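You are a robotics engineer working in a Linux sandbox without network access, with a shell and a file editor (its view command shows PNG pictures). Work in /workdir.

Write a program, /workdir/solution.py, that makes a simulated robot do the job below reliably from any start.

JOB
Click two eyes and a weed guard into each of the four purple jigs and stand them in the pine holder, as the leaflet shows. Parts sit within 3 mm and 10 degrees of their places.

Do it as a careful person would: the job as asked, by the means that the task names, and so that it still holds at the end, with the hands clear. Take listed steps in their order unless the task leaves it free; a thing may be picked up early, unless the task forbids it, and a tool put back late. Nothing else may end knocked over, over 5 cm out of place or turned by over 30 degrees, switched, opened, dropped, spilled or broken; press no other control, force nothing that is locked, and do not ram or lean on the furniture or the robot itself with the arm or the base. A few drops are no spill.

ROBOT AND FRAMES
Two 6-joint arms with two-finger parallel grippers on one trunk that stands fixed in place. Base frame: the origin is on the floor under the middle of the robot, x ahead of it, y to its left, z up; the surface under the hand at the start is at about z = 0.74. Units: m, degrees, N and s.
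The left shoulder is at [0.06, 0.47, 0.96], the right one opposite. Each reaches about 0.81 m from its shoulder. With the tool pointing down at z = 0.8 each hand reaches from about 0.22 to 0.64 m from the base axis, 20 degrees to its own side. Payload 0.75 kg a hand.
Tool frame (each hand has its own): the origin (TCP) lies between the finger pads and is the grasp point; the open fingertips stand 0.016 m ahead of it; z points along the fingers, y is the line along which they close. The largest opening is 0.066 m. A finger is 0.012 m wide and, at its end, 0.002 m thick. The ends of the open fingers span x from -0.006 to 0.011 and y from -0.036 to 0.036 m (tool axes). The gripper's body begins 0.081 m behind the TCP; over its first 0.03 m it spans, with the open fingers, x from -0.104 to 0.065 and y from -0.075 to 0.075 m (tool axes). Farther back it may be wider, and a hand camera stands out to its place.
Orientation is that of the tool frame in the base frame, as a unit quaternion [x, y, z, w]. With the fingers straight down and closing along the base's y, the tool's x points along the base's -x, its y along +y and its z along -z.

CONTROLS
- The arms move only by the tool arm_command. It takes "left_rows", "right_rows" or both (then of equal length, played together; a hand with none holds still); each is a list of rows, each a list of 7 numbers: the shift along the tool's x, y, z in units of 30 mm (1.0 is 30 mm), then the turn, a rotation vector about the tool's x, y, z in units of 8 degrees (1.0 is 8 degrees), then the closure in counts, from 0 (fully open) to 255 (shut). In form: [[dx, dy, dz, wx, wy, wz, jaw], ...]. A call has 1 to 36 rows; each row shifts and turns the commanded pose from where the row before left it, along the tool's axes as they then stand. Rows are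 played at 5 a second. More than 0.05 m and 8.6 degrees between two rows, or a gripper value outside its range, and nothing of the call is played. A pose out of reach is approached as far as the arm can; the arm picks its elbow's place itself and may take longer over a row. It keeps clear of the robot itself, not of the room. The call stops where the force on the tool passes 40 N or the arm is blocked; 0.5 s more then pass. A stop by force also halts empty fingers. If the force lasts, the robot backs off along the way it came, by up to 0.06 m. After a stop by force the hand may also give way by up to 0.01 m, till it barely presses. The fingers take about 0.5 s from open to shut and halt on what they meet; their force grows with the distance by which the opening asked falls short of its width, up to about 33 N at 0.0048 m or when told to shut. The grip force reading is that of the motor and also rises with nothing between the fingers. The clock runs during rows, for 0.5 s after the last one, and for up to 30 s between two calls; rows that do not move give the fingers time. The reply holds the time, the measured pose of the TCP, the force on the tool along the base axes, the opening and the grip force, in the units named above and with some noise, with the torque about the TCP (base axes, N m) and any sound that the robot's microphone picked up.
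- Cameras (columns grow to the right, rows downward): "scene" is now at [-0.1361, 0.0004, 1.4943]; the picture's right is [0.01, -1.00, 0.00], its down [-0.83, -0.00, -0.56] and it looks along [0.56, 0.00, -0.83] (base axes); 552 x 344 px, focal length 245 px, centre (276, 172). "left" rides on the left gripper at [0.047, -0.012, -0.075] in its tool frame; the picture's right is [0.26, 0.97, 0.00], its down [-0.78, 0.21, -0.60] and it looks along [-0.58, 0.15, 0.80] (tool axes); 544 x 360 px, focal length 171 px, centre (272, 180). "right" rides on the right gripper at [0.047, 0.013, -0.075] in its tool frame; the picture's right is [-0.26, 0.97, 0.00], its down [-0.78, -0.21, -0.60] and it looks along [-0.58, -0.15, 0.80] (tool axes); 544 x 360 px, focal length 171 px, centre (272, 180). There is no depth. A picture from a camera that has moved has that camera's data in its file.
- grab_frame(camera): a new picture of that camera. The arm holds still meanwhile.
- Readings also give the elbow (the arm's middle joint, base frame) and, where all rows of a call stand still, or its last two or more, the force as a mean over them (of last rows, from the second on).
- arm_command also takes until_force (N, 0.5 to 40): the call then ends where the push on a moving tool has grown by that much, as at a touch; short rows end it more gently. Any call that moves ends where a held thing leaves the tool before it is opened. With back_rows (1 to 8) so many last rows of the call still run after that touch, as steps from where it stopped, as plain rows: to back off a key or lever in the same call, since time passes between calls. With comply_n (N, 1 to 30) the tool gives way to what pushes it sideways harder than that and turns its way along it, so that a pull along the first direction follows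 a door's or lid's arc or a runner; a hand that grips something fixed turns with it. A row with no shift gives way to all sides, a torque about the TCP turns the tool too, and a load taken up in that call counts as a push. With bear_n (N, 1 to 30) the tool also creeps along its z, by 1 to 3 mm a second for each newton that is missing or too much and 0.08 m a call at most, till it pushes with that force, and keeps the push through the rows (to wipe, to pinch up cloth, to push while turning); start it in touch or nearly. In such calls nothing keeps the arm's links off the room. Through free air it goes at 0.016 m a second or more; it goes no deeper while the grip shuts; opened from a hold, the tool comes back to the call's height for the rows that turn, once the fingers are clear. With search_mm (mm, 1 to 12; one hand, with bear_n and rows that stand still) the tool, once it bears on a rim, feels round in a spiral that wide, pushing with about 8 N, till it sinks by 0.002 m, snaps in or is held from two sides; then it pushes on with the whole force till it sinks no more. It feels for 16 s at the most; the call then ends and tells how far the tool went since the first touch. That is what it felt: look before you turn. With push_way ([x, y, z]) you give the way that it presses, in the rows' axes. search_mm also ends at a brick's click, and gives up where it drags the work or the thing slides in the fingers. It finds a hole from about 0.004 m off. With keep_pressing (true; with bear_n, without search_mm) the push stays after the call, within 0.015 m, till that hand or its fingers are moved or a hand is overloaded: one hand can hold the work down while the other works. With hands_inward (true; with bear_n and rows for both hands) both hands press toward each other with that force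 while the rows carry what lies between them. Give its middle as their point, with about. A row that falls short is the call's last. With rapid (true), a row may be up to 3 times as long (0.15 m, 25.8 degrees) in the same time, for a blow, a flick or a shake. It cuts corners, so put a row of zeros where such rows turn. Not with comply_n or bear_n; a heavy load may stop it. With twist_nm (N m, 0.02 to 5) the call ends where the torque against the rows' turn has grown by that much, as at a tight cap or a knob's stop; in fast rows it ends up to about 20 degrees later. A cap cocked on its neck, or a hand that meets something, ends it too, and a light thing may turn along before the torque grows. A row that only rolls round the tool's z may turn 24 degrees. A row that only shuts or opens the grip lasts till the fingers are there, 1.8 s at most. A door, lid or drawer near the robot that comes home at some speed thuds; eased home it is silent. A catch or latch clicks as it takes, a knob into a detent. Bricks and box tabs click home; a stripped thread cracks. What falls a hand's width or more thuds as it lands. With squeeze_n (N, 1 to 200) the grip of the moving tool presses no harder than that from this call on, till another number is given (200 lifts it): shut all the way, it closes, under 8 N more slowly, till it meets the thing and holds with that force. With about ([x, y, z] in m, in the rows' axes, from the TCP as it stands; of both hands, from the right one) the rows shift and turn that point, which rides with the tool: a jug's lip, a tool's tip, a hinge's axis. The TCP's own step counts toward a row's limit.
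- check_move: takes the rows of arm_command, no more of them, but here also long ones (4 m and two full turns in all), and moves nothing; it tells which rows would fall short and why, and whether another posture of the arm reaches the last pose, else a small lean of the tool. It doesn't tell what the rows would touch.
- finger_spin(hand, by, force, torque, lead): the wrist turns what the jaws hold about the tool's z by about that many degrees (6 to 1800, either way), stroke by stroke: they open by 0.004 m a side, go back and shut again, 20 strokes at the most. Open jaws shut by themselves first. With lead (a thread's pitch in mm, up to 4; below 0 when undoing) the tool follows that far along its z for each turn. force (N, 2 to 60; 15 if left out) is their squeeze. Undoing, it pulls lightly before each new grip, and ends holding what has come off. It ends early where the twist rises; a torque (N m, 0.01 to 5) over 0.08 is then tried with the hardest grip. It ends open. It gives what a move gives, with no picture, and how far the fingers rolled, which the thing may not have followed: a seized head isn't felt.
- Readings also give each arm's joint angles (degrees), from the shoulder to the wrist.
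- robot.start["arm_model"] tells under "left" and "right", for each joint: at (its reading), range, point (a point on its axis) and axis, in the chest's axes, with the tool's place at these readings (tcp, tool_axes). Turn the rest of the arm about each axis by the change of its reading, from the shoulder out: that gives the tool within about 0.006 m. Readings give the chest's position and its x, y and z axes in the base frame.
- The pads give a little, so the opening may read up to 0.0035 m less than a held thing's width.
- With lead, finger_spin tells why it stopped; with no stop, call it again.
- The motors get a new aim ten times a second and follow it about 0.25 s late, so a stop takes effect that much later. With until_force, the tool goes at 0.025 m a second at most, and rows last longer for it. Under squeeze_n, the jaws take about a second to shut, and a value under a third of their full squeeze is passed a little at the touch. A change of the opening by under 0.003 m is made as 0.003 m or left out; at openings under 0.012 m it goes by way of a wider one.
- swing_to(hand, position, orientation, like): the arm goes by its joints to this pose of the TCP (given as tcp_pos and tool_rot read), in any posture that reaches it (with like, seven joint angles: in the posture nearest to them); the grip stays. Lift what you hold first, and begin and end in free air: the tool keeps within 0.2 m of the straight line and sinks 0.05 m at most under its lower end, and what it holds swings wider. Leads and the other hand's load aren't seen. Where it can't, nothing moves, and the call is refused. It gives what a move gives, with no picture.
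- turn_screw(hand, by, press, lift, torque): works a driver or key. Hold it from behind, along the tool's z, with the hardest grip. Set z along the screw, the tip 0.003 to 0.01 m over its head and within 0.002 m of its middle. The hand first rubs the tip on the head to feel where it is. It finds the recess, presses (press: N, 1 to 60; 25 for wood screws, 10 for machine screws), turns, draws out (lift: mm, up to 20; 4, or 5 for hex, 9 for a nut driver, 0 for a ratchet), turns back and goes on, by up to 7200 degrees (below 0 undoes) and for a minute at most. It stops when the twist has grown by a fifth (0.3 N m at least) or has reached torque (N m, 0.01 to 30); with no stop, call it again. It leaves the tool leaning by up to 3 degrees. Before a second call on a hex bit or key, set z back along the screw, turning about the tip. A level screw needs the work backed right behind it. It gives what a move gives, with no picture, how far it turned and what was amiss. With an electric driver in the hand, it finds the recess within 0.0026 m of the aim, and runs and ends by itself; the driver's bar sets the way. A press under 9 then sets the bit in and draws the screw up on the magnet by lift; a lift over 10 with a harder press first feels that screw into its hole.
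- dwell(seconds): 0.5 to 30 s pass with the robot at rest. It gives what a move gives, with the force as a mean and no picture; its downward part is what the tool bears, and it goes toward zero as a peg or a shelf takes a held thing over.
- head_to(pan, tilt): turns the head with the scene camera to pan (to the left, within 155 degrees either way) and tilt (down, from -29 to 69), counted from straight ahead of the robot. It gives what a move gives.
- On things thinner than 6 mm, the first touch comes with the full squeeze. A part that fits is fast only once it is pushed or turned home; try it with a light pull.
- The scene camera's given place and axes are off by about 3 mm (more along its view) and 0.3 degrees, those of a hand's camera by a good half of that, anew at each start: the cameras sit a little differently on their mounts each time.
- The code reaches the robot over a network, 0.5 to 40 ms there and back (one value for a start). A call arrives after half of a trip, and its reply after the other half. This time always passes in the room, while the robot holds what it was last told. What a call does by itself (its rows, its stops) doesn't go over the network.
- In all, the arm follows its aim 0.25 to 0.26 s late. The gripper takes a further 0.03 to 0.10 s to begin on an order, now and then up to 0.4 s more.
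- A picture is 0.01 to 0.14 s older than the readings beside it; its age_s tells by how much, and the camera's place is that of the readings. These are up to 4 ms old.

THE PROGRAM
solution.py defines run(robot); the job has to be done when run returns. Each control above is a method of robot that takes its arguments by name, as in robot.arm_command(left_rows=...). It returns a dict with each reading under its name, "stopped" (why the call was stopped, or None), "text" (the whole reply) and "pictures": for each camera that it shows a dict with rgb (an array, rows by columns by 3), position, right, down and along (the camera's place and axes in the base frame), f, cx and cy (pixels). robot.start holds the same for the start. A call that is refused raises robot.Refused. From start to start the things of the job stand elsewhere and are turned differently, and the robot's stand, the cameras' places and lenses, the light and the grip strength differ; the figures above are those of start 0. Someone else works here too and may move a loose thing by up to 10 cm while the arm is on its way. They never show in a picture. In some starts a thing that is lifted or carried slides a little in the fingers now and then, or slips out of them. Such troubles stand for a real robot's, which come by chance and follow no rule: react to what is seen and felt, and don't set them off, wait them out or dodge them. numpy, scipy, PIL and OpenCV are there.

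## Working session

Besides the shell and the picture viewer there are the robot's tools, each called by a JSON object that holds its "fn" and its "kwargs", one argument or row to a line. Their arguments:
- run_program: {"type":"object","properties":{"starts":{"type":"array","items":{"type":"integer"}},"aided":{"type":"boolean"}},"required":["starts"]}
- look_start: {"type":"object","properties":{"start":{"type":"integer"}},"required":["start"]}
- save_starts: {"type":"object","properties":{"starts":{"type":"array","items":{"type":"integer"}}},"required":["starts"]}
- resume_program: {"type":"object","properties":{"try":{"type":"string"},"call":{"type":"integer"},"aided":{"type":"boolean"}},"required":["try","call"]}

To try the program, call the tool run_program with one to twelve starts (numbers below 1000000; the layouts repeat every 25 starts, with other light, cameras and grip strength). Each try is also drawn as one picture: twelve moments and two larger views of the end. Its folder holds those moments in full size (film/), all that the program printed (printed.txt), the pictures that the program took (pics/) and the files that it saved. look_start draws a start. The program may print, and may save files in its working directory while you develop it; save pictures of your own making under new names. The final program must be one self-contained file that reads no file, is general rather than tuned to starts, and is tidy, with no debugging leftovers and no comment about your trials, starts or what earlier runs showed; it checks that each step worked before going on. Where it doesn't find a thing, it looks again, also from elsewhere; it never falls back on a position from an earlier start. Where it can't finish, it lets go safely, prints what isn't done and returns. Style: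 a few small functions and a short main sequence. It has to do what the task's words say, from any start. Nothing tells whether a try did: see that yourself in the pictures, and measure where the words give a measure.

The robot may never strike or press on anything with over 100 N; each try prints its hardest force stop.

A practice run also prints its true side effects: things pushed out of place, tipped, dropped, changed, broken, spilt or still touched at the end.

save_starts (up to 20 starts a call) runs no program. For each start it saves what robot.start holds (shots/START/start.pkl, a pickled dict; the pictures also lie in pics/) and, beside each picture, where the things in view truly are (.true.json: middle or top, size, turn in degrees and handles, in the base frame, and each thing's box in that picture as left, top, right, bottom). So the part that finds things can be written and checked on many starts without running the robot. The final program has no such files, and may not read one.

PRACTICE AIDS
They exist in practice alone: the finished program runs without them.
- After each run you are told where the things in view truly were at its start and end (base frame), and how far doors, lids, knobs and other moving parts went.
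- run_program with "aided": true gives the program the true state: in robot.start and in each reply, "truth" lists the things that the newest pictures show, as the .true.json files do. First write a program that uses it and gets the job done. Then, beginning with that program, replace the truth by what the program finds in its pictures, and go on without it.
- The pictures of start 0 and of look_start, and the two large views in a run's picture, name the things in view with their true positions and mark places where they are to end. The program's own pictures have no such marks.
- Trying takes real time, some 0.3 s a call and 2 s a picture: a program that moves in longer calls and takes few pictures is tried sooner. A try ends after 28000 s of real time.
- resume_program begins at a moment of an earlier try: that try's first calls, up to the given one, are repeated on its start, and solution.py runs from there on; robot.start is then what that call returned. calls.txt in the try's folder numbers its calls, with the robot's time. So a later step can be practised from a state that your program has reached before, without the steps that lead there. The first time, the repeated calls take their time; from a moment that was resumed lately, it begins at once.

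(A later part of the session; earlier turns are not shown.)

```bash
cd /workdir; cat src/a_geo.py src/b_arm.py src/c_shapes.py
```

```text
"""Clicks two eyes and a weed guard into each of four jigs and stands them in the holder.

The left hand holds a jig in the air while the right hand presses the parts in. The arms are
soft and read their pose only roughly, so every approach is steered by the hand's own camera.
Poses are 4x4 matrices in metres; shapes and grips are written in millimetres.
"""
from collections import namedtuple
from contextlib import suppress
from functools import cache, partial
from itertools import islice, permutations

import cv2
import numpy as np
from numpy.linalg import inv, norm, solve
from scipy.spatial.distance import cdist
from scipy.spatial.transform import Rotation

MM = 1e-3
X, Y, Z = np.eye(3)
rad = np.radians


class Trouble(Exception):
    """A step did not work."""


class OutOfReach(Trouble):
    """No posture of the arm does what is asked."""


class Stuck(Trouble):
    """The job cannot go on."""


class Missed(Trouble):
    """The fingers did not close on what they should have."""


# ---------------------------------------------------------------- geometry

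def unit(v):
    return v / (norm(v, axis=-1, keepdims=True) + 1e-12)


def turn(axis, angle):
    """Rotation matrices about an axis, for one angle or an array of them."""
    K, angle = np.cross(np.eye(3), axis), np.asarray(angle)[..., None, None]
    return np.eye(3) + np.sin(angle) * K + (1 - np.cos(angle)) * K @ K


def pose(place=(0, 0, 0), axes=np.eye(3)):
    place = np.asarray(place, float)
    T = np.zeros(np.broadcast_shapes(place.shape[:-1], axes.shape[:-2]) + (4, 4))
    T[..., :3, :3], T[..., :3, 3], T[..., 3, 3] = axes, place, 1
    return T


def shift(x=0, y=0, z=0):
    return pose(np.array([x, y, z]) * MM)


def spin(axis, degrees):
    return pose(axes=turn(axis, rad(degrees)))


def facing(z, x):
    """The orientation with this z axis whose x axis is as near as possible to x."""
    z = unit(z)
    y = unit(np.cross(z, x))
    return pose(axes=np.stack([np.cross(y, z), y, z], -1))


def apply(T, points):
    return points @ np.swapaxes(T[..., :3, :3], -1, -2) + T[..., None, :3, 3]


def gap(A, B):
    """Shift and rotation vector that lead from pose A to pose B."""
    twist = Rotation.from_matrix(B[..., :3, :3] @ A[:3, :3].T).as_rotvec()
    return np.concatenate([B[..., :3, 3] - A[:3, 3], twist], -1)


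def step(A, d):
    return pose(A[:3, 3] + d[..., :3], Rotation.from_rotvec(d[..., 3:]).as_matrix() @ A[:3, :3])


def line(A, B, metres, degrees):
    """Evenly spaced poses from A (left out) to B, no farther apart than given."""
    d = gap(A, B)
    count = int(max(norm(d[:3]) / metres, norm(d[3:]) / rad(degrees))) + 1
    return step(A, np.outer(np.arange(1, count + 1) / count, d))


def off(A, B):
    """How far two poses are apart, in millimetres and degrees."""
    d = gap(A, B)
    return norm(d[:3]) / MM, np.degrees(norm(d[3:]))


def balls(T, table):
    """Rows of x, y, z and radius in millimetres, placed at T, in metres."""
    centres = apply(T, table[:, :3] * MM)
    radii = np.broadcast_to(table[:, 3:] * MM, centres.shape[:-1] + (1,))
    return np.concatenate([centres, radii], -1)


def distance(a, b):
    """The least gap between two sets of balls."""
    a, b = a.reshape(-1, 4), b.reshape(-1, 4)
    return (cdist(a[:, :3], b[:, :3]) - a[:, 3:] - b[:, 3]).min(initial=1.0)


# ---------------------------------------------------------------- arms

UPPER_ARM, FOREARM, HAND = np.array([0.05955, 0, 0.3]), 0.3, 0.1997
FLANGE = np.array([[0, 0, 1], [0, 1, 0], [-1, 0, 0]])
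HARD_LIMITS = rad([[-120, -100, 12, -174, 5, -174], [120, 69, 175, 174, 120, 174]])
EASY_LIMITS = rad([[-100, -60, 24, -162, 10, -162], [100, 68, 145, 162, 104, 162]])
REST, TUCKED = rad([[0, 20, 85, 0, 70, 0], [0, -5, 100, 0, 75, 0]])
GRIPPER = np.array([[x, y, -99, 19] for x in (-12, 10) for y in (-60, -30, 0, 30, 60)]
                   + [[-82, 0, -105, 31], [-48, 0, -115, 25], [50, 0, -90, 21],
                      [0, 0, -135, 38], [0, 0, -170, 33], [0, 0, -205, 40]])
FINGER_BALLS = np.array([[3, 2, 9, 6], [2, 6, -8, 12], [0, 14, -30, 19], [0, 18, -60, 24]])
READING_NOISE = np.diag(np.repeat([2e-4, rad(0.2)], 3) ** 2)
FRICTION_NOISE = np.diag(np.tile(rad([0.03, 0.2, 0.1, 0.05, 0.05, 0.05]), 2) ** 2)
STOP_NOISE = np.diag(rad([0.08, 0.1, 0.1, 0.15, 0.15, 0.15]) ** 2)


def hand_balls(opening):
    finger = FINGER_BALLS + [0, opening / 2, 0, 0]
    return np.vstack([GRIPPER, finger, finger * [1, -1, 1, 1]])


def strain(q):
    """A cost that grows toward the joints' limits and the end of the reach, and is infinite beyond."""
    room = np.minimum(q - EASY_LIMITS[0], EASY_LIMITS[1] - q)
    cost = np.exp(-np.abs(room) / rad(18)).sum(-1) + 12 * np.maximum(q[..., 1] - rad(58), 0)
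    return np.where((room > 0).all(-1), cost, np.inf)


class Arm:
    """One arm: its kinematics, and moves that make up for sag and joint friction.

    A Kalman filter follows the joints and, for each joint and direction, the further lead
    that the command needs over them.
    """

    def __init__(self, rig, name):
        self.rig, self.name = rig, name
        self.shoulder = np.array([0.06, 0.47 if name == "left" else -0.47, 0.96])
        self.jaw, self.load, self.engaged = 0.0, None, False
        self.mount = calibrate(rig.robot.start["pictures"][name], self.measured, self.opening)
        self.take_hold()
        self.in_the_open = self.q

    def take_hold(self):
        """Command the present pose outright, so that later rows start from a known aim."""
        q = self.joints(self.measured)
        self.aim = q + self.sag(q)[0]
        T = self.links(self.aim)[2]
        self.rig.call("swing_to", hand=self.name, position=T[:3, 3].tolist(),
                      orientation=Rotation.from_matrix(T[:3, :3]).as_quat().tolist(),
                      like=self.rig.readings[self.name + "_joint angles"])
        self.q, self.lead = self.joints(self.measured), np.zeros((2, 6))
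        self.spread = np.eye(18) * 1e-3 ** 2
        self.spread[6:, 6:] = FRICTION_NOISE

    @property
    def measured(self):
        read = self.rig.readings
        return pose(read[self.name + "_tcp_pos"],
                    Rotation.from_quat(read[self.name + "_tool_rot"]).as_matrix())

    @property
    def opening(self):
        return self.rig.readings[self.name + "_width"] / MM

    @property
    def has_lost_load(self):
        return self.load is not None and self.opening < self.load.grip.width / 2

    @property
    def has_slid(self):
        """Whether the load is no longer safely where it was gripped."""
        mm, degrees = off(shift(PAD_X, 0, 10), self.load.pose @ self.load.grip.pose @ shift(PAD_X, 0, 10))
        return mm > 4.5 or degrees > 15 or abs(self.opening - self.load.width) > 0.6

    @property
    def needs_new_grip(self):
        return self.has_slid or self.load.attempts >= 2

    @property
    def tool(self):
        return self.links(self.q)[2]

    def links(self, q):
        """Elbow, wrist and tool pose at joint angles q."""
        q = np.moveaxis(q, -1, 0)
        elbow = self.shoulder + turn(Z, q[0]) @ turn(Y, q[1]) @ UPPER_ARM
        forearm = turn(Z, q[0]) @ turn(Y, q[1] + q[2] - np.pi / 2)
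        wrist = elbow + FOREARM * forearm[..., 0]
        axes = forearm @ turn(X, q[3]) @ turn(Y, q[4]) @ turn(X, q[5]) @ FLANGE
        return elbow, wrist, pose(wrist + HAND * axes[..., 2], axes)

    def joints(self, T):
        """Joint angles for tool poses; the elbow comes out straight where they are too far."""
        w = T[..., :3, 3] - HAND * T[..., :3, 2] - self.shoulder
        upper, bend = norm(UPPER_ARM), np.arctan2(UPPER_ARM[0], UPPER_ARM[2])
        span = np.clip(norm(w, axis=-1), 0.05, upper + FOREARM - 1e-9)
        rise = np.arccos((upper ** 2 + span ** 2 - FOREARM ** 2) / (2 * upper * span))
        fold = np.arccos((span ** 2 - upper ** 2 - FOREARM ** 2) / (2 * upper * FOREARM))
        yaw = np.arctan2(w[..., 1], w[..., 0])
        lean = np.arctan2(norm(w[..., :2], axis=-1), w[..., 2]) - rise
        M = turn(Y, np.pi / 2 - lean - fold) @ turn(Z, -yaw) @ T[..., :3, :3] @ FLANGE.T
        return np.stack([yaw, lean - bend, fold + bend, np.arctan2(M[..., 1, 0], -M[..., 2, 0]),
                         np.arccos(np.clip(M[..., 0, 0], -1, 1)),
                         np.arctan2(M[..., 0, 1], M[..., 0, 2])], -1)

    def jacobian(self, q):
        return gap(self.links(q)[2], self.links(q + 1e-6 * np.eye(6))[2]).T / 1e-6

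    def body(self, q, load):
        """Balls that enclose the arm, and what it carries, at joint angles q."""
        elbow, wrist, tool = self.links(q)
        forearm = np.linspace(elbow, wrist, 7, axis=-2)
        pieces = [np.insert(forearm, 3, 0.035, -1), balls(tool, hand_balls(self.opening))]
        return np.concatenate(pieces + ([balls(tool @ load.pose, load.balls)] if load else []), -2)

    def sag(self, q):
        """How far the command must lie above the joints, and how far ahead to move them."""
        axes, J = self.links(q)[2][:3, :3], self.jacobian(q)
        at_wrist = J[2] - HAND * np.cross(J[3:].T, axes[:, 2])[:, 2]
        sag = (J[2] * [0, 0.65, 0.75, 2.14, 1, 0] + at_wrist * [0, 2, 0.31, 0, 0, 0]
               - np.cross(J[3:].T, axes[:, 0])[:, 2] * [0, 0, 0, 0.06, 0.16, 0.09])
        sag[1] -= 0.27 * np.sin(q[1] + 0.19)
        return rad(sag), rad([0.16, 0.45 + 1.5 * abs(at_wrist[1]), 0.39, 0.13, 0.23, 0.14])

    def observe(self, looseness=0.0):
        self.spread[:6, :6] += looseness ** 2 * np.eye(6)
        H = np.hstack([self.jacobian(self.q), np.zeros((6, 12))])
        gain = self.spread @ H.T @ inv(H @ self.spread @ H.T + READING_NOISE)
        change = gain @ gap(self.tool, self.measured)
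        self.q, self.lead = self.q + change[:6], self.lead + change[6:].reshape(2, 6)
        self.spread -= gain @ H @ self.spread

    def play(self, aims):
        rows, last = [], self.links(self.aim)[2]
        for aim in self.links(np.array(aims))[2]:
            for T in line(last, aim, 0.045, 8):
                d = gap(pose(), inv(last) @ T)
                rows.append([*(d[:3] / 0.03).tolist(), *(d[3:] / rad(8)).tolist(), self.jaw])
                last = T
        for first in range(0, len(rows), 36):
            reply = self.rig.call("arm_command", **{self.name + "_rows": rows[first:first + 36]})
            if reply["stopped"]:
                for arm in self.rig.arms:
                    arm.take_hold()
                raise Trouble(f"the {self.name} arm was stopped: {reply['stopped']}")
        self.aim = aims[-1]
        if any(arm.has_lost_load for arm in self.rig.arms):
            raise Trouble("a thing has slipped out of the fingers")

    def follow(self, path, pressing=False):
        """Go through joint angles. While pressing, q stays the intended posture."""
        aims, way = [], np.zeros(6)
        for before, q in zip([self.q, *path], path):
            way = np.where(np.abs(q - before) > rad(0.015), np.sign(q - before), way)
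            sag, friction = self.sag(q)
            slack = q + sag + self.lead.mean(0)
            aims.append(slack + way * (friction + (self.lead[0] - self.lead[1]) / 2))
        self.play(aims + [aims[-1]] * 2 + ([] if pressing else [slack]))
        self.spread[6:, 6:] += FRICTION_NOISE * min(1, 0.02 + np.abs(q - self.q).max())
        self.q, F = q, np.eye(18)
        for j in np.flatnonzero(way):
            F[j, j], F[j, j + (6 if way[j] > 0 else 12)] = 0, -1
        self.spread = F @ self.spread @ F.T
        self.spread[:6, :6] += STOP_NOISE
        if not pressing:
            self.observe()

    def move(self, T, pace=20, pressing=False):
        """Go straight to a tool pose, at pace millimetres a row."""
        path = self.joints(line(self.tool, T, pace * MM, 6))
        jumps = np.abs(np.diff(np.vstack([self.q, path]), axis=0)).max() > 1
        if jumps or (path < HARD_LIMITS[0]).any() or (path > HARD_LIMITS[1]).any():
            raise OutOfReach(f"the {self.name} arm cannot reach that far")
        self.follow(path, pressing)

    def relax(self):
        """Stop pressing, without pulling: aim at the pose to which the arm has given way."""
        self.q = self.joints(self.measured)
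        self.play([self.q + self.sag(self.q)[0] + self.lead.mean(0)] * 3)
        self.observe(0.02)

    def settle(self, T, within, tries=3):
        for _ in range(tries):
            self.move(T)
            if off(self.tool, T)[0] < within:
                break

    def grip(self, opening):
        self.jaw = float(np.clip(255 * (1 - opening / 66), 0, 255))
        self.play([self.aim] * 4)

    def look(self):
        picture = self.rig.call("grab_frame", camera=self.name)["pictures"][self.name]
        return View(picture, self.mount, fingers(self.opening))


# ---------------------------------------------------------------- shapes

# A part is the convex hull of a cloud. Its role: a "solid" is followed by its outline and hides
# what lies behind it, a "mark" is only followed, a "screen" only hides, a "wire" is a thin line.
Part = namedtuple("Part", "cloud tint role")


def lathe(profile, count=28):
    a = np.linspace(0, 2 * np.pi, count, endpoint=False)
    return np.vstack([np.c_[r * np.cos(a), r * np.sin(a), np.full(count, z)]
                      for r, z in profile]) * MM


def slab(x0, x1, y0, y1, heights):
    corners = np.array([[x0, y0], [x1, y0], [x1, y1], [x0, y1]])
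    rim = np.linspace(corners, np.roll(corners, -1, 0), 24).reshape(-1, 2)
    return np.vstack([np.insert(rim, 2, z, 1) for z in heights]) * MM


def placed(T, parts, role=None):
    return [Part(apply(T, p.cloud), p.tint, role or p.role) for p in parts
            if role is None or p.role in ("solid", "screen")]


FINGER = np.array([[13.7, 12.8, -10], [8.7, 0.3, 16.2], [-1.3, -0.1, 15.3], [-10.3, 2.4, -10]])
PAD_X, FINGERTIP = 3.7, 15.8


def fingers(opening):
    near, tip_near, tip_far, far = FINGER
    heel = tip_far + 2.6 * (far - tip_far)
    blade = [tip_near, tip_far, tip_near + 2.6 * (near - tip_near), heel, heel + [0, 50, 0]]
    root = [[17, 6, -30], [17, 40, -30], [20, 40, -60], [-15, 40, -90], [-20, 4, -90], heel]
    return [Part((np.array(cloud) + [0, opening / 2, 0]) * [1, side, 1] * MM, "dark", "screen")
            for cloud in (blade, root) for side in (-1, 1)]


# Eyes and guards have their origin at the root of the stem, which points down their z axis.
STEM = 6
EYE = [Part(lathe([(6.25, 0), (6.4, 3.1), (3.03, 4.86)]), "gold", "solid"),
       Part(lathe([(3.03, 4.86), (1.8, 5.3)]), "hole", "mark")]
GUARD = [Part(lathe([(3.04, 0), (3.04, 2.2)], 16), "dark", "solid"),
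         Part(lathe([(2.35, 2.2), (3.15, 48)], 12), "dark", "solid")]
STEM_CLOUD = lathe([(1.85, 0), (1.85, 1 - STEM), (1.15, -STEM)], 12)

# Against the grey table, the edge of the gold shows a little inside the eye's true outline.
LOOSE_EYE = [part._replace(cloud=0.95 * part.cloud) for part in EYE] + [Part(STEM_CLOUD, "steel", "screen")]

# A jig has its origin between the eyes, x toward the hook and z up when it stands.
SEATS = {"left eye": shift(y=9.4) @ facing(Y, -X),
         "right eye": shift(y=-9.4) @ facing(-Y, -X),
         "guard": shift(13.6, 0, 10.1) @ spin(Y, 50)}
EYES = ("left eye", "right eye")
JIG_BALLS = np.array([[-6, 0, 0, 15], [8, 0, 0, 15], [28, 0, -3, 6], [42, 0, -3, 4],
                      [56, 0, -3, 4], [70, 0, -3, 4], [81, 0, 2, 4], [86, 0, 11, 4],
                      [81, 0, 20, 4], [70, 0, 25, 4], [59, 0, 25, 4]])
GUARD_BALLS = np.array([[0, 0, z, 5] for z in (8, 20, 32, 44)])
DONE_BALLS = np.vstack([JIG_BALLS, balls(SEATS["guard"], GUARD_BALLS) / MM])


def bare_jig():
    t = np.linspace(0, 2 * np.pi, 48, endpoint=False)[:, None]
    y = np.linspace(-9.4, 9.4, 11) + 0 * t
    c, s = np.sqrt(1 - (y / 12.71) ** 2) * [np.cos(t), np.sin(t)]
    head = np.stack([0.69 + 18.07 * c, y, np.maximum(12.28 * s * (1 + 0.09 * c) - 0.84, -10.98)], -1)
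    axis = shift(z=-2.91) @ spin(Y, 90)
    bend = np.linspace(0, np.pi, 20)
    hook = np.c_[np.r_[np.linspace(38, 69, 13), 71.9 + 13.95 * np.sin(bend), 69, 66.5, 64],
                 np.zeros(36),
                 np.r_[np.full(13, -2.91), 11.04 - 13.95 * np.cos(bend), 25, 25, 25]]
    return [Part(head.reshape(-1, 3) * MM, "purple", "solid"),
            Part(apply(axis, lathe([(3.32, 14), (3.32, 27.45)], 16)), "purple", "solid"),
            Part(apply(axis, lathe([(3.59, 27.45), (1.73, 35.71)], 16)), "purple", "solid"),
            Part(hook * MM, "dark", "wire"),
            Part(apply(shift(-12.39, 0, 10.97) @ spin(X, 90), lathe([(2.82, 0)], 14)), "dark", "wire")]


def jig_shape(fitted):
    parts = bare_jig()
    for name, seat in SEATS.items():
        socket = [Part(lathe([(2.5, -1.3) if name == "guard" else (2.07, 0)], 20), "hole", "mark")]
        parts += placed(seat, socket if name not in fitted else GUARD if name == "guard" else EYE)
    return parts


def shape_of(name, fitted):
    if name == "jig":
        return jig_shape(fitted)
    return EYE + [Part(STEM_CLOUD, "steel", "screen")] if name == "eye" else GUARD + [Part(STEM_CLOUD, "dark", "solid")]


# The parts board has its origin amid the eyes, at the height of the rails' tops.
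BOARD_HEIGHT = 0.764
SPOTS = {"eye": [shift(x, y) for y in (60, 20, -20, -60) for x in (-27.5, 27.5)],
         "guard": [shift(97.5, y) for y in (66, 22, -22, -66)]}


def board_shape(stock):
    parts = [Part(slab(-72.5, 147.5, -99.7, 99.7, (-24, -12.4)), "wood", "mark")]
    for name, shape in (("eye", EYE), ("guard", GUARD)):
        for k, spot in enumerate(SPOTS[name]):
            parts += placed(spot, shape if k in stock[name] else [Part(lathe([(2.1, 0)], 12), "hole", "mark")])
    return parts


# The holder has its origin in the middle of its top. BERTHS are the poses of jigs standing in it.
HOLDER_HEIGHT = 0.764
POCKETS = (-105, -35, 35, 105)
BERTHS = [shift(x, -27.9, 7) @ spin(Z, 90) for x in POCKETS]


def holder_shape():
    parts = [Part(slab(-145, 145, -57.5, 57.5, (-24, 0)), "wood", "mark")]
    for x in POCKETS:
        rim = np.vstack([slab(x - 11, x + 11, -42.7, -11.7, [0]),
                         slab(x - 9, x + 9, -44.7, -9.7, [0])])
        parts.append(Part(rim, "hole", "mark"))
        pin = [Part(lathe([(1.93, 0), (1.93, 5.7), (1, 7.7)], 12), "hole", "solid")]
        parts += placed(shift(x - 4.6, 26), pin) + placed(shift(x + 4.6, 26), pin)
    return parts


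HOLDER = holder_shape()
```

```bash
cd /workdir; cat src/d_vis.py src/e_survey.py
```

```text
# ---------------------------------------------------------------- vision

Edges = namedtuple("Edges", "points pixels normals tints")
Sighting = namedtuple("Sighting", "pose score")
WIDE = 14, 10, 7, 5, 3, 2, 2


def clearest(sightings):
    return max(sightings, key=lambda seen: seen.score)


def unless_better(seen, others):
    """This sighting, unless one of the others is clearly better."""
    other = clearest(others)
    return other if other.score > seen.score + 0.1 else seen


def sample(image, uv):
    uv = np.asarray(uv, np.float32)
    return cv2.remap(image, uv[..., 0], uv[..., 1], cv2.INTER_CUBIC, borderMode=cv2.BORDER_REPLICATE)


def camera_pose(picture):
    return pose(picture["position"]) @ facing(np.array(picture["along"]), np.array(picture["right"]))


def outward(sides):
    return unit(sides[:, ::-1] * [1, -1])


class View:
    """A picture, with the camera's pose in the frame in which things are to be found."""

    def __init__(self, picture, mount, screens=()):
        self.mount, self.focal = mount, picture["f"]
        self.centre = np.array([picture["cx"], picture["cy"]]) - 0.5
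        self.rgb = cv2.GaussianBlur(picture["rgb"].astype(np.float32), (0, 0), 0.6)
        self.size = np.array(self.rgb.shape[1::-1])
        r, g, b = np.moveaxis(self.rgb, 2, 0)
        self.tints = {"dark": -(r + g + b) / 3, "hole": -r, "gold": g - 1.5 * b,
                      "purple": b + 0.3 * r - 1.4 * g, "wood": r - 1.1 * b}
        self.screens = [self.silhouette(part) for part in screens]

    def rays(self, points):
        return (points - self.mount[:3, 3]) @ self.mount[:3, :3]

    def project(self, rays):
        return rays[..., :2] / np.maximum(rays[..., 2:], 0.004) * self.focal + self.centre

    def pixels(self, points):
        return self.project(self.rays(points))

    def inside(self, uv, margin=3):
        return ((uv > margin) & (uv < self.size - 1 - margin)).all(-1)

    def silhouette(self, part):
        """A part's outline as corners and their pixels, a plane through it, and its tint."""
        rays = self.rays(part.cloud)
        uv = self.project(rays)
        order = cv2.convexHull(uv.astype(np.float32), returnPoints=False)[:, 0]
        nearness = 1 / np.maximum(rays[:, 2], 0.004)
        plane = np.linalg.lstsq(np.insert(uv, 2, 1, 1), nearness, rcond=None)[0]
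        return part.cloud[order], uv[order], plane, part.tint

    def outline(self, part):
        """Points about 2.5 pixels apart along a part's outline, and the outward normals."""
        if part.role == "wire":
            ends = part.cloud
            return (ends[1:] + ends[:-1]) / 2, outward(np.diff(self.pixels(ends), axis=0))
        cloud = part.cloud[self.inside(self.pixels(part.cloud), -400) & (self.rays(part.cloud)[:, 2] > 0.01)]
        if len(cloud) < 3:
            return np.zeros((0, 3)), np.zeros((0, 2))
        corners, uv = self.silhouette(part._replace(cloud=cloud))[:2]
        sides = np.roll(uv, -1, 0) - uv
        ends = np.r_[0, np.cumsum(norm(sides, axis=1))]
        count = int(np.clip(ends[-1] / 2.5, 8, 140))
        index = np.interp((np.arange(count) + 0.5) / count * ends[-1], ends, np.arange(len(ends)))
        k = np.minimum(index.astype(int), len(uv) - 1)
        points = corners[k] + (index - k)[:, None] * (np.roll(corners, -1, 0) - corners)[k]
        return points, outward(sides[k])

    def edges(self, parts, T, hiding=True):
        """The points of the parts' outlines that this view should show with the thing at T."""
        parts = placed(T, parts)
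        found = [(k, *self.outline(part)) for k, part in enumerate(parts) if part.role != "screen"]
        owner = np.concatenate([np.full(len(points), k) for k, points, _ in found])
        points, normals = (np.vstack([f[i] for f in found]) for i in (1, 2))
        tints = np.array([part.tint for part in parts])[owner]
        uv, nearness = self.pixels(points), 1 / np.maximum(self.rays(points)[:, 2], 0.004)
        shown = self.inside(uv)
        screens = [(k, self.silhouette(part)) for k, part in enumerate(parts)
                   if part.role in ("solid", "screen")]
        for k, (_, polygon, plane, tint) in screens + [(-1, s) for s in self.screens if hiding]:
            out = outward(np.roll(polygon, -1, 0) - polygon)
            beside = (np.array([uv, uv + 2 * normals]) @ out.T - (polygon * out).sum(1)).max(-1)
            behind = (beside[0] < 2.2) & (nearness < uv @ plane[:2] + plane[2])
            shown &= (owner == k) | ~np.where(tints == tint, beside.min(0) < 0.3, behind)
        wires = np.array([part.role == "wire" for part in parts])[owner]
        return Edges(points[shown], uv[shown], normals[shown], np.where(wires, "wire", tints)[shown])

    def measure(self, edges, reach):
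        """How far along its normal each edge shows in the picture, and how strongly."""
        t = np.arange(-reach - 2, reach + 2.01, 0.25)
        response = np.zeros((len(edges.points), len(t) - 16))
        for tint in set(edges.tints):
            mine = edges.tints == tint
            across = edges.pixels[mine, None] + edges.normals[mine, None] * t[:, None]
            p = sample(self.tints["dark" if tint == "wire" else tint], across)
            response[mine] = (p[:, 8:-8] - np.maximum(p[:, :-16], p[:, 16:]) if tint == "wire"
                              else p[:, 4:-12] - p[:, 12:-4])
        peak = response.argmax(1)
        k = np.clip(peak, 1, response.shape[1] - 2)
        a, b, c = (response[np.arange(len(k)), k + i] for i in (-1, 0, 1))
        return t[k + 8] + 0.25 * np.clip((a - c) / (2 * (a - 2 * b + c) - 1e-9), -1, 1), b * (k == peak)

    def slopes(self, edges):
        """How far each edge moves along its normal when its point moves along x, y and z."""
        moved = self.pixels(edges.points + 1e-5 * np.eye(3)[:, None]) - edges.pixels
        return (moved * edges.normals).sum(-1).T / 1e-5

    def score(self, parts, T):
        """The share of the outline that shows where it should."""
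        edges = self.edges(parts, T)
        offset, strength = self.measure(edges, 2)
        return np.sum((np.abs(offset) < 0.9) & (strength > 8)) / (len(offset) + 5)

    def track(self, parts, T, mm, degrees, reaches=(5, 4, 3, 2, 2), prior=None):
        """Fit a pose to the edges near T; it is known beforehand to about mm and degrees."""
        prior = T if prior is None else prior
        trust = np.diag(np.r_[np.ones(3) * mm * MM, np.ones(3) * rad(degrees)] ** -2.0)
        for reach in reaches:
            edges = self.edges(parts, T)
            offset, strength = self.measure(edges, reach)
            G = self.slopes(edges)
            J, d = np.hstack([G, np.cross(edges.points - T[:3, 3], G)]), np.zeros(6)
            for width in np.array([0.75, 0.5, 0.25]) * reach:
                w = 6 * np.clip(strength / 6 - 1, 0, 1) / (1 + ((offset - J @ d) / width) ** 2) ** 2
                d = solve(J.T @ (J * w[:, None]) + trust, J.T @ (w * offset) + trust @ gap(T, prior))
            T = step(T, d)
        return Sighting(T, self.score(parts, T))

    def regain(self, parts, T, pivot):
        """Look more widely for a thing that may have turned about a point."""
        turns = [pose(pivot) @ spin(axis, degrees) @ pose(-pivot)
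                 for axis in (X, Y, Z) for degrees in (-22, -10, 10, 22)]
        return clearest(self.track(parts, guess, 3, 6, (10, 8, 6, 4, 3, 2, 2)) for guess in [T, *(turns @ T)])

    def search(self, parts, guesses):
        """Find a thing from rough guesses; the search widens if it does not show clearly."""
        seen = self.sweep(parts, guesses, 14)
        if seen.score < 0.8:
            seen = unless_better(seen, [self.sweep(parts, guesses, 24)])
            seen = unless_better(seen, [self.track(parts, seen.pose @ spin(axis, degrees), 20, 6, WIDE)
                                        for axis in (X, Y, Z) for degrees in (-7, 7)])
        return seen

    def sweep(self, parts, guesses, degrees):
        """The best fit from guesses that may be off by so many degrees as the camera sees it."""
        grid = rad(np.arange(-degrees, degrees + 0.1, 0.7))
        tilts = Rotation.from_rotvec([[a, b, 0] for a in grid for b in grid]).as_matrix()
        free = np.ones(self.rgb.shape[:2], np.float32)
        for screen in self.screens:
            cv2.fillConvexPoly(free, screen[1].astype(np.int32), 0)
        free = cv2.erode(np.pad(free[1:-1, 1:-1], 1), np.ones((7, 7)))
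        falls = {name: -np.stack(np.gradient(cv2.GaussianBlur(image, (0, 0), 1.6))[::-1], -1)
                 * free[..., None] for name, image in self.tints.items()}
        found = []
        for guess in guesses:
            edges, votes = self.edges(parts, guess, hiding=False), np.zeros(len(tilts))
            for tint in set(edges.tints) - {"wire"}:
                mine = edges.tints == tint
                uv = self.project(self.rays(edges.points[mine]) @ tilts.transpose(0, 2, 1))
                fall = (sample(falls[tint], uv) * edges.normals[mine]).sum(-1)
                votes += np.clip(fall / 12, 0, 1).sum(1)
            best = votes.argmax()
            T = self.mount @ pose(axes=tilts[best]) @ inv(self.mount) @ guess
            found.append((votes[best] / (len(edges.points) + 5), T, guess))
        found.sort(key=lambda f: -f[0])
        return clearest(self.track(parts, T, 20, 6, (8, 6, 5, 4, 3, 2, 2), guess) for _, T, guess in found[:6])


def calibrate(picture, tool, opening):
    """The hand camera's pose on the tool, refined by where it sees the fingers' edges."""
    view = View(picture, inv(tool) @ camera_pose(picture))
    stretches = np.linspace(-0.1, 0.92, 14), np.linspace(0.25, 0.75, 5), np.linspace(0.1, 1.6, 14)
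    points, ways = [], []
    for side in (-1, 1):
        corners = (FINGER + [0, opening / 2, 0]) * [1, side, 1] * MM
        for a, b, t in zip(corners, corners[1:], stretches):
            points += list(a + t[:, None] * (b - a))
            ways += [side * 1e-4 * unit(a - b)] * len(t)
    points = np.array(points)
    for reach in (9, 7, 5, 3, 2, 2):
        uv = view.pixels(points)
        edges = Edges(points, uv, outward(view.pixels(points + ways) - uv), np.full(len(uv), "dark"))
        offset, strength = view.measure(edges, reach)
        offset, J = offset + 0.2, -view.slopes(edges)
        w = 16 * (strength > 10) / (1 + (5 * offset / reach) ** 2)
        view.mount[:3, 3] += solve(J.T @ (J * w[:, None]) + np.eye(3) / 0.002 ** 2, J.T @ (w * offset))
    return view.mount


# ---------------------------------------------------------------- the table from above

TABLE, CELL = 0.74, 4
GRID = np.stack(np.meshgrid(np.arange(200, 850, CELL), np.arange(-650, 700, CELL), indexing="ij"), -1) * MM
# Plans are boxes (x0, x1, y0, y1) with a weight for finding pine there; later ones cover earlier.
HOLDER_PLAN = ([(-162, 162, -74, 74, -1), (-145, 145, -57, 57, 1)]
               + [(x - 11, x + 11, -44, -10, -3) for x in POCKETS])
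BOARD_PLAN = [(-88, 163, -116, 116, -1), (-72, 147, -100, 100, 1), (-68, -52, -55, 55, -3)]


def top_view(view, height):
    """The colours over GRID at this height, as multiples of the table's grey."""
    top = sample(view.rgb, view.pixels(np.insert(GRID, 2, height, -1))) + 1
    middle = top[(np.abs(GRID - [0.5, 0]) < [0.15, 0.45]).all(-1)]
    chroma = np.ptp(middle, axis=1) / middle.sum(1)
    return np.moveaxis(top / np.median(middle[chroma < np.percentile(chroma, 40)], 0), 2, 0)


def match_plan(view, plan, height):
    """Where on the table a pine thing with this plan lies."""
    r, g, b = top_view(view, height)
    pine = np.prod(np.clip([12 * (g - b) / (r + g + b), 10 * (g / r - 0.7), 4 * (r - 0.85)], 0, 1), 0)
    cells = np.stack(np.mgrid[-52:53, -52:53], -1) * CELL
    best = Sighting(None, -np.inf)
    for yaw in range(0, 360, 2):
        x, y = np.moveaxis(cells @ turn(Z, rad(yaw))[:2, :2], 2, 0)
        weights = np.zeros(x.shape, np.float32)
        for x0, x1, y0, y1, weight in plan:
            weights[(x > x0) & (x < x1) & (y > y0) & (y < y1)] = weight
        fit = cv2.filter2D(pine, -1, weights, borderType=cv2.BORDER_CONSTANT) / (weights > 0).sum()
        if fit.max() > best.score:
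            place = GRID.reshape(-1, 2)[fit.argmax()]
            best = Sighting(pose([*place, height]) @ spin(Z, yaw), fit.max())
    return best


def purple_spots(view, height):
    """The places of the jigs' heads."""
    r, g, b = top_view(view, height)
    purple = cv2.GaussianBlur(b + 0.3 * r - 1.3 * g, (0, 0), 1.5)
    peaks = (purple == cv2.dilate(purple, np.ones((9, 9)))) & (purple > max(0.15, 0.45 * purple.max()))
    return [np.r_[place, height] for place in GRID[peaks]]


def bare_table(view):
    """For each cell of GRID, how far around it the table is bare. Small grey patches are not table."""
    top = top_view(view, TABLE)
    grey = cv2.GaussianBlur(top.mean(0), (0, 0), 0.8)
    even = (np.ptp(top, axis=0) < 0.14 * grey) & (np.hypot(*np.gradient(grey)) < 0.06) & (np.abs(grey - 1) < 0.4)
    bare = cv2.distanceTransform(np.pad(even[1:-1, 1:-1], 1).astype(np.uint8), cv2.DIST_L2, 5) * CELL * MM
    _, patch, sizes, _ = cv2.connectedComponentsWithStats((bare > 0.012).astype(np.uint8))
    return bare * ((patch > 0) & (sizes[patch, cv2.CC_STAT_AREA] * CELL ** 2 > 170 ** 2))


def new_specks(before, now, near):
    """Places where something gold or black has turned up, the likeliest first."""
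    tops = [top_view(view, TABLE + 0.008) for view in (before, now)]
    darker = tops[0][2] - tops[1][2]
    darker = cv2.GaussianBlur(darker, (0, 0), 1) - cv2.GaussianBlur(darker, (0, 0), 6)
    for r, g, b in tops:
        darker[cv2.dilate(b + 0.3 * r - 1.3 * g, np.ones((5, 5))) > 0.2] = 0
    weight = darker * np.exp(-(norm(GRID - near[:2], axis=-1) / 0.3) ** 2)
    peaks = (weight == cv2.dilate(weight, np.ones((11, 11)))) & (weight > max(0.04, 0.5 * weight.max()))
    return [np.r_[place, TABLE + 0.008] for place in GRID[peaks][np.argsort(-weight[peaks])]]
```

```bash
cd /workdir; cat src/f_rig.py
```

```text
# ---------------------------------------------------------------- the workplace

Dropped = namedtuple("Dropped", "fitted place others")
CLEARANCE = 0.025
HEAD_TURNS = (0, 48), (20, 54), (-20, 54), (0, 56)
BASES = np.array([[0.06, y, 0.9, 0.11] for y in (-0.47, 0.47)])


def through(stops):
    """A path in short steps through joint angles."""
    return np.vstack([np.linspace(a, b, int(norm((b - a) * [2, 2, 2, 1, 1, 1]) / rad(7)) + 2)[1:]
                      for a, b in zip(stops, stops[1:])])


class Rig:
    """The robot, and what is known of the things on the table."""

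    def __init__(self, robot):
        self.robot, self.readings, self.heard = robot, dict(robot.start), ""
        self.holder = self.board = None
        self.stock = {name: set(range(len(spots))) for name, spots in SPOTS.items()}
        self.standing, self.unchecked, self.lying, self.strays = {}, set(), [], []
        self.plan = self.dropped = self.scene = self.tidy_scene = None
        self.bare, self.searches, self.upset = np.zeros(GRID.shape[:2]), 0, False
        self.dice = np.random.default_rng(0)
        self.arms = self.left, self.right = Arm(self, "left"), Arm(self, "right")

    def call(self, control, **arguments):
        reply = getattr(self.robot, control)(**arguments)
        self.readings.update(reply)
        self.heard += "".join(row for row in reply["text"].splitlines() if row.startswith("heard"))
        return reply

    @property
    def has_clicked(self):
        return self.heard.rfind("snap") > self.heard.rfind("pop")

    @property
    def jig_hand(self):
        return next((arm for arm in self.arms if arm.load and arm.load.name == "jig"), None)

    def other(self, arm):
        return self.right if arm is self.left else self.left

    def overview(self):
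        """Find the holder and the parts board with the head's camera, turning it if need be."""
        for arm in self.arms:
            self.park(arm)
        for pan, tilt in HEAD_TURNS:
            picture = self.call("grab_frame", camera="scene")["pictures"]["scene"]
            view = View(picture, camera_pose(picture))
            holder, board = match_plan(view, HOLDER_PLAN, 0.758), match_plan(view, BOARD_PLAN, 0.75)
            if min(holder.score, board.score) > 0.45:
                return view, holder.pose, board.pose
            self.call("head_to", pan=pan, tilt=tilt)
        raise Trouble("the holder or the parts board is not in sight")

    def survey(self):
        self.scene, self.holder, self.board = self.overview()
        self.holder[2, 3], self.board[2, 3] = HOLDER_HEIGHT, BOARD_HEIGHT
        self.bare = bare_table(self.scene)
        taken = np.reshape([(self.holder @ BERTHS[k])[:3, 3] for k in self.standing], (-1, 3))
        self.lying = [place for place in purple_spots(self.scene, 0.768)
                      if (norm(taken - place, axis=1) > 0.028).all()]

    def lose(self, name, fitted, place):
        """Note that a jig or a part now lies loose near a place."""
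        if name == "jig":
            self.dropped = Dropped(fitted, place, self.lying)
        else:
            self.strays.append((name, place))

    def bare_around(self, points):
        """How far around each point the table is bare."""
        cells = np.rint((points[..., :2] - GRID[0, 0]) / (CELL * MM)).astype(int)
        return self.bare[tuple(np.moveaxis(np.clip(cells, 0, np.subtract(self.bare.shape, 1)), -1, 0))]

    def floor(self, body):
        """The height that each of these balls has to stay above."""
        x, r = body[..., 0], body[..., 3]
        return np.where(x - r < 0.2, 0.84, np.where(self.bare_around(body) > 0.7 * r, TABLE + 0.008, 0.765))

    def room(self, body, *others):
        """How far balls stay from the table, the things on it, the leaflet behind and others."""
        x, _, z, r = body.reshape(-1, 4).T
        obstacles, back = [BASES, *others], 1.0
        if self.holder is not None:
            obstacles += [balls(self.board @ SPOTS["guard"][k], GUARD_BALLS) for k in self.stock["guard"]]
            obstacles += [balls(self.holder @ BERTHS[k], DONE_BALLS) for k in self.standing]
            back = max(apply(self.holder, HOLDER[0].cloud)[:, 0].max(), self.board[0, 3] + 0.13)
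        heights = np.minimum(z - self.floor(body).ravel(), 0.59 * (z - TABLE) + 0.81 * (back - x))
        return min((heights - r).min(), distance(body, np.vstack(obstacles)))

    def route(self, arm, goal):
        """A free path through joint space, or None. A load had better stay low over the table."""
        other = self.other(arm)
        obstacle = other.body(other.q, other.load)
        ends = np.array([arm.q, goal])
        need = min(CLEARANCE, self.room(arm.body(ends, arm.load), obstacle) - 0.004)
        drawn_in = [ends + share * (TUCKED - ends) * [1, 1, 1, 0, 0, 0] for share in (0, 0.2, 0.4, 0.7, 1)]
        random = [ends + self.dice.normal(size=(2, 6)) * rad(size) for size in range(8, 68) for _ in range(3)]
        paths = [through([arm.q, *np.clip(vias, *EASY_LIMITS), goal]) for vias in drawn_in + random]
        paths[0] = through(ends)

        def risk(path):
            x, _, z = arm.links(path)[2][:, :3, 3].T
            return np.sum(1 + 60 * np.maximum(self.holder[0, 3] - 0.08 - x, 0) + 10 * np.maximum(z - 0.95, 0))

        return next((path for path in (sorted(paths, key=risk) if arm.load else paths)
                     if self.room(arm.body(path, arm.load), obstacle) > need), None)

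    def travel(self, arm, goal, together=False):
        """Go to joint angles. The other arm makes way, unless the two are to work together."""
        other = self.other(arm)
        crowded = distance(arm.body(goal, arm.load), other.body(other.q, other.load)) < 0.03
        path = self.route(arm, goal) if together or not crowded else None
        if path is None and not together:
            self.park(other)
            path = self.route(arm, goal)
        if path is None:
            raise Trouble(f"there is no free way for the {arm.name} arm")
        arm.engaged, arm.in_the_open = False, goal
        note("way", len(path), (arm.links(path)[2][:, 0, 3].min() - self.holder[0, 3]), arm.links(path)[2][:, 2, 3].max()) if arm.load else 0
        arm.follow(path)

    def park(self, arm):
        if np.abs(arm.q - REST).max() > rad(3):
            self.travel(arm, REST, together=True)
```

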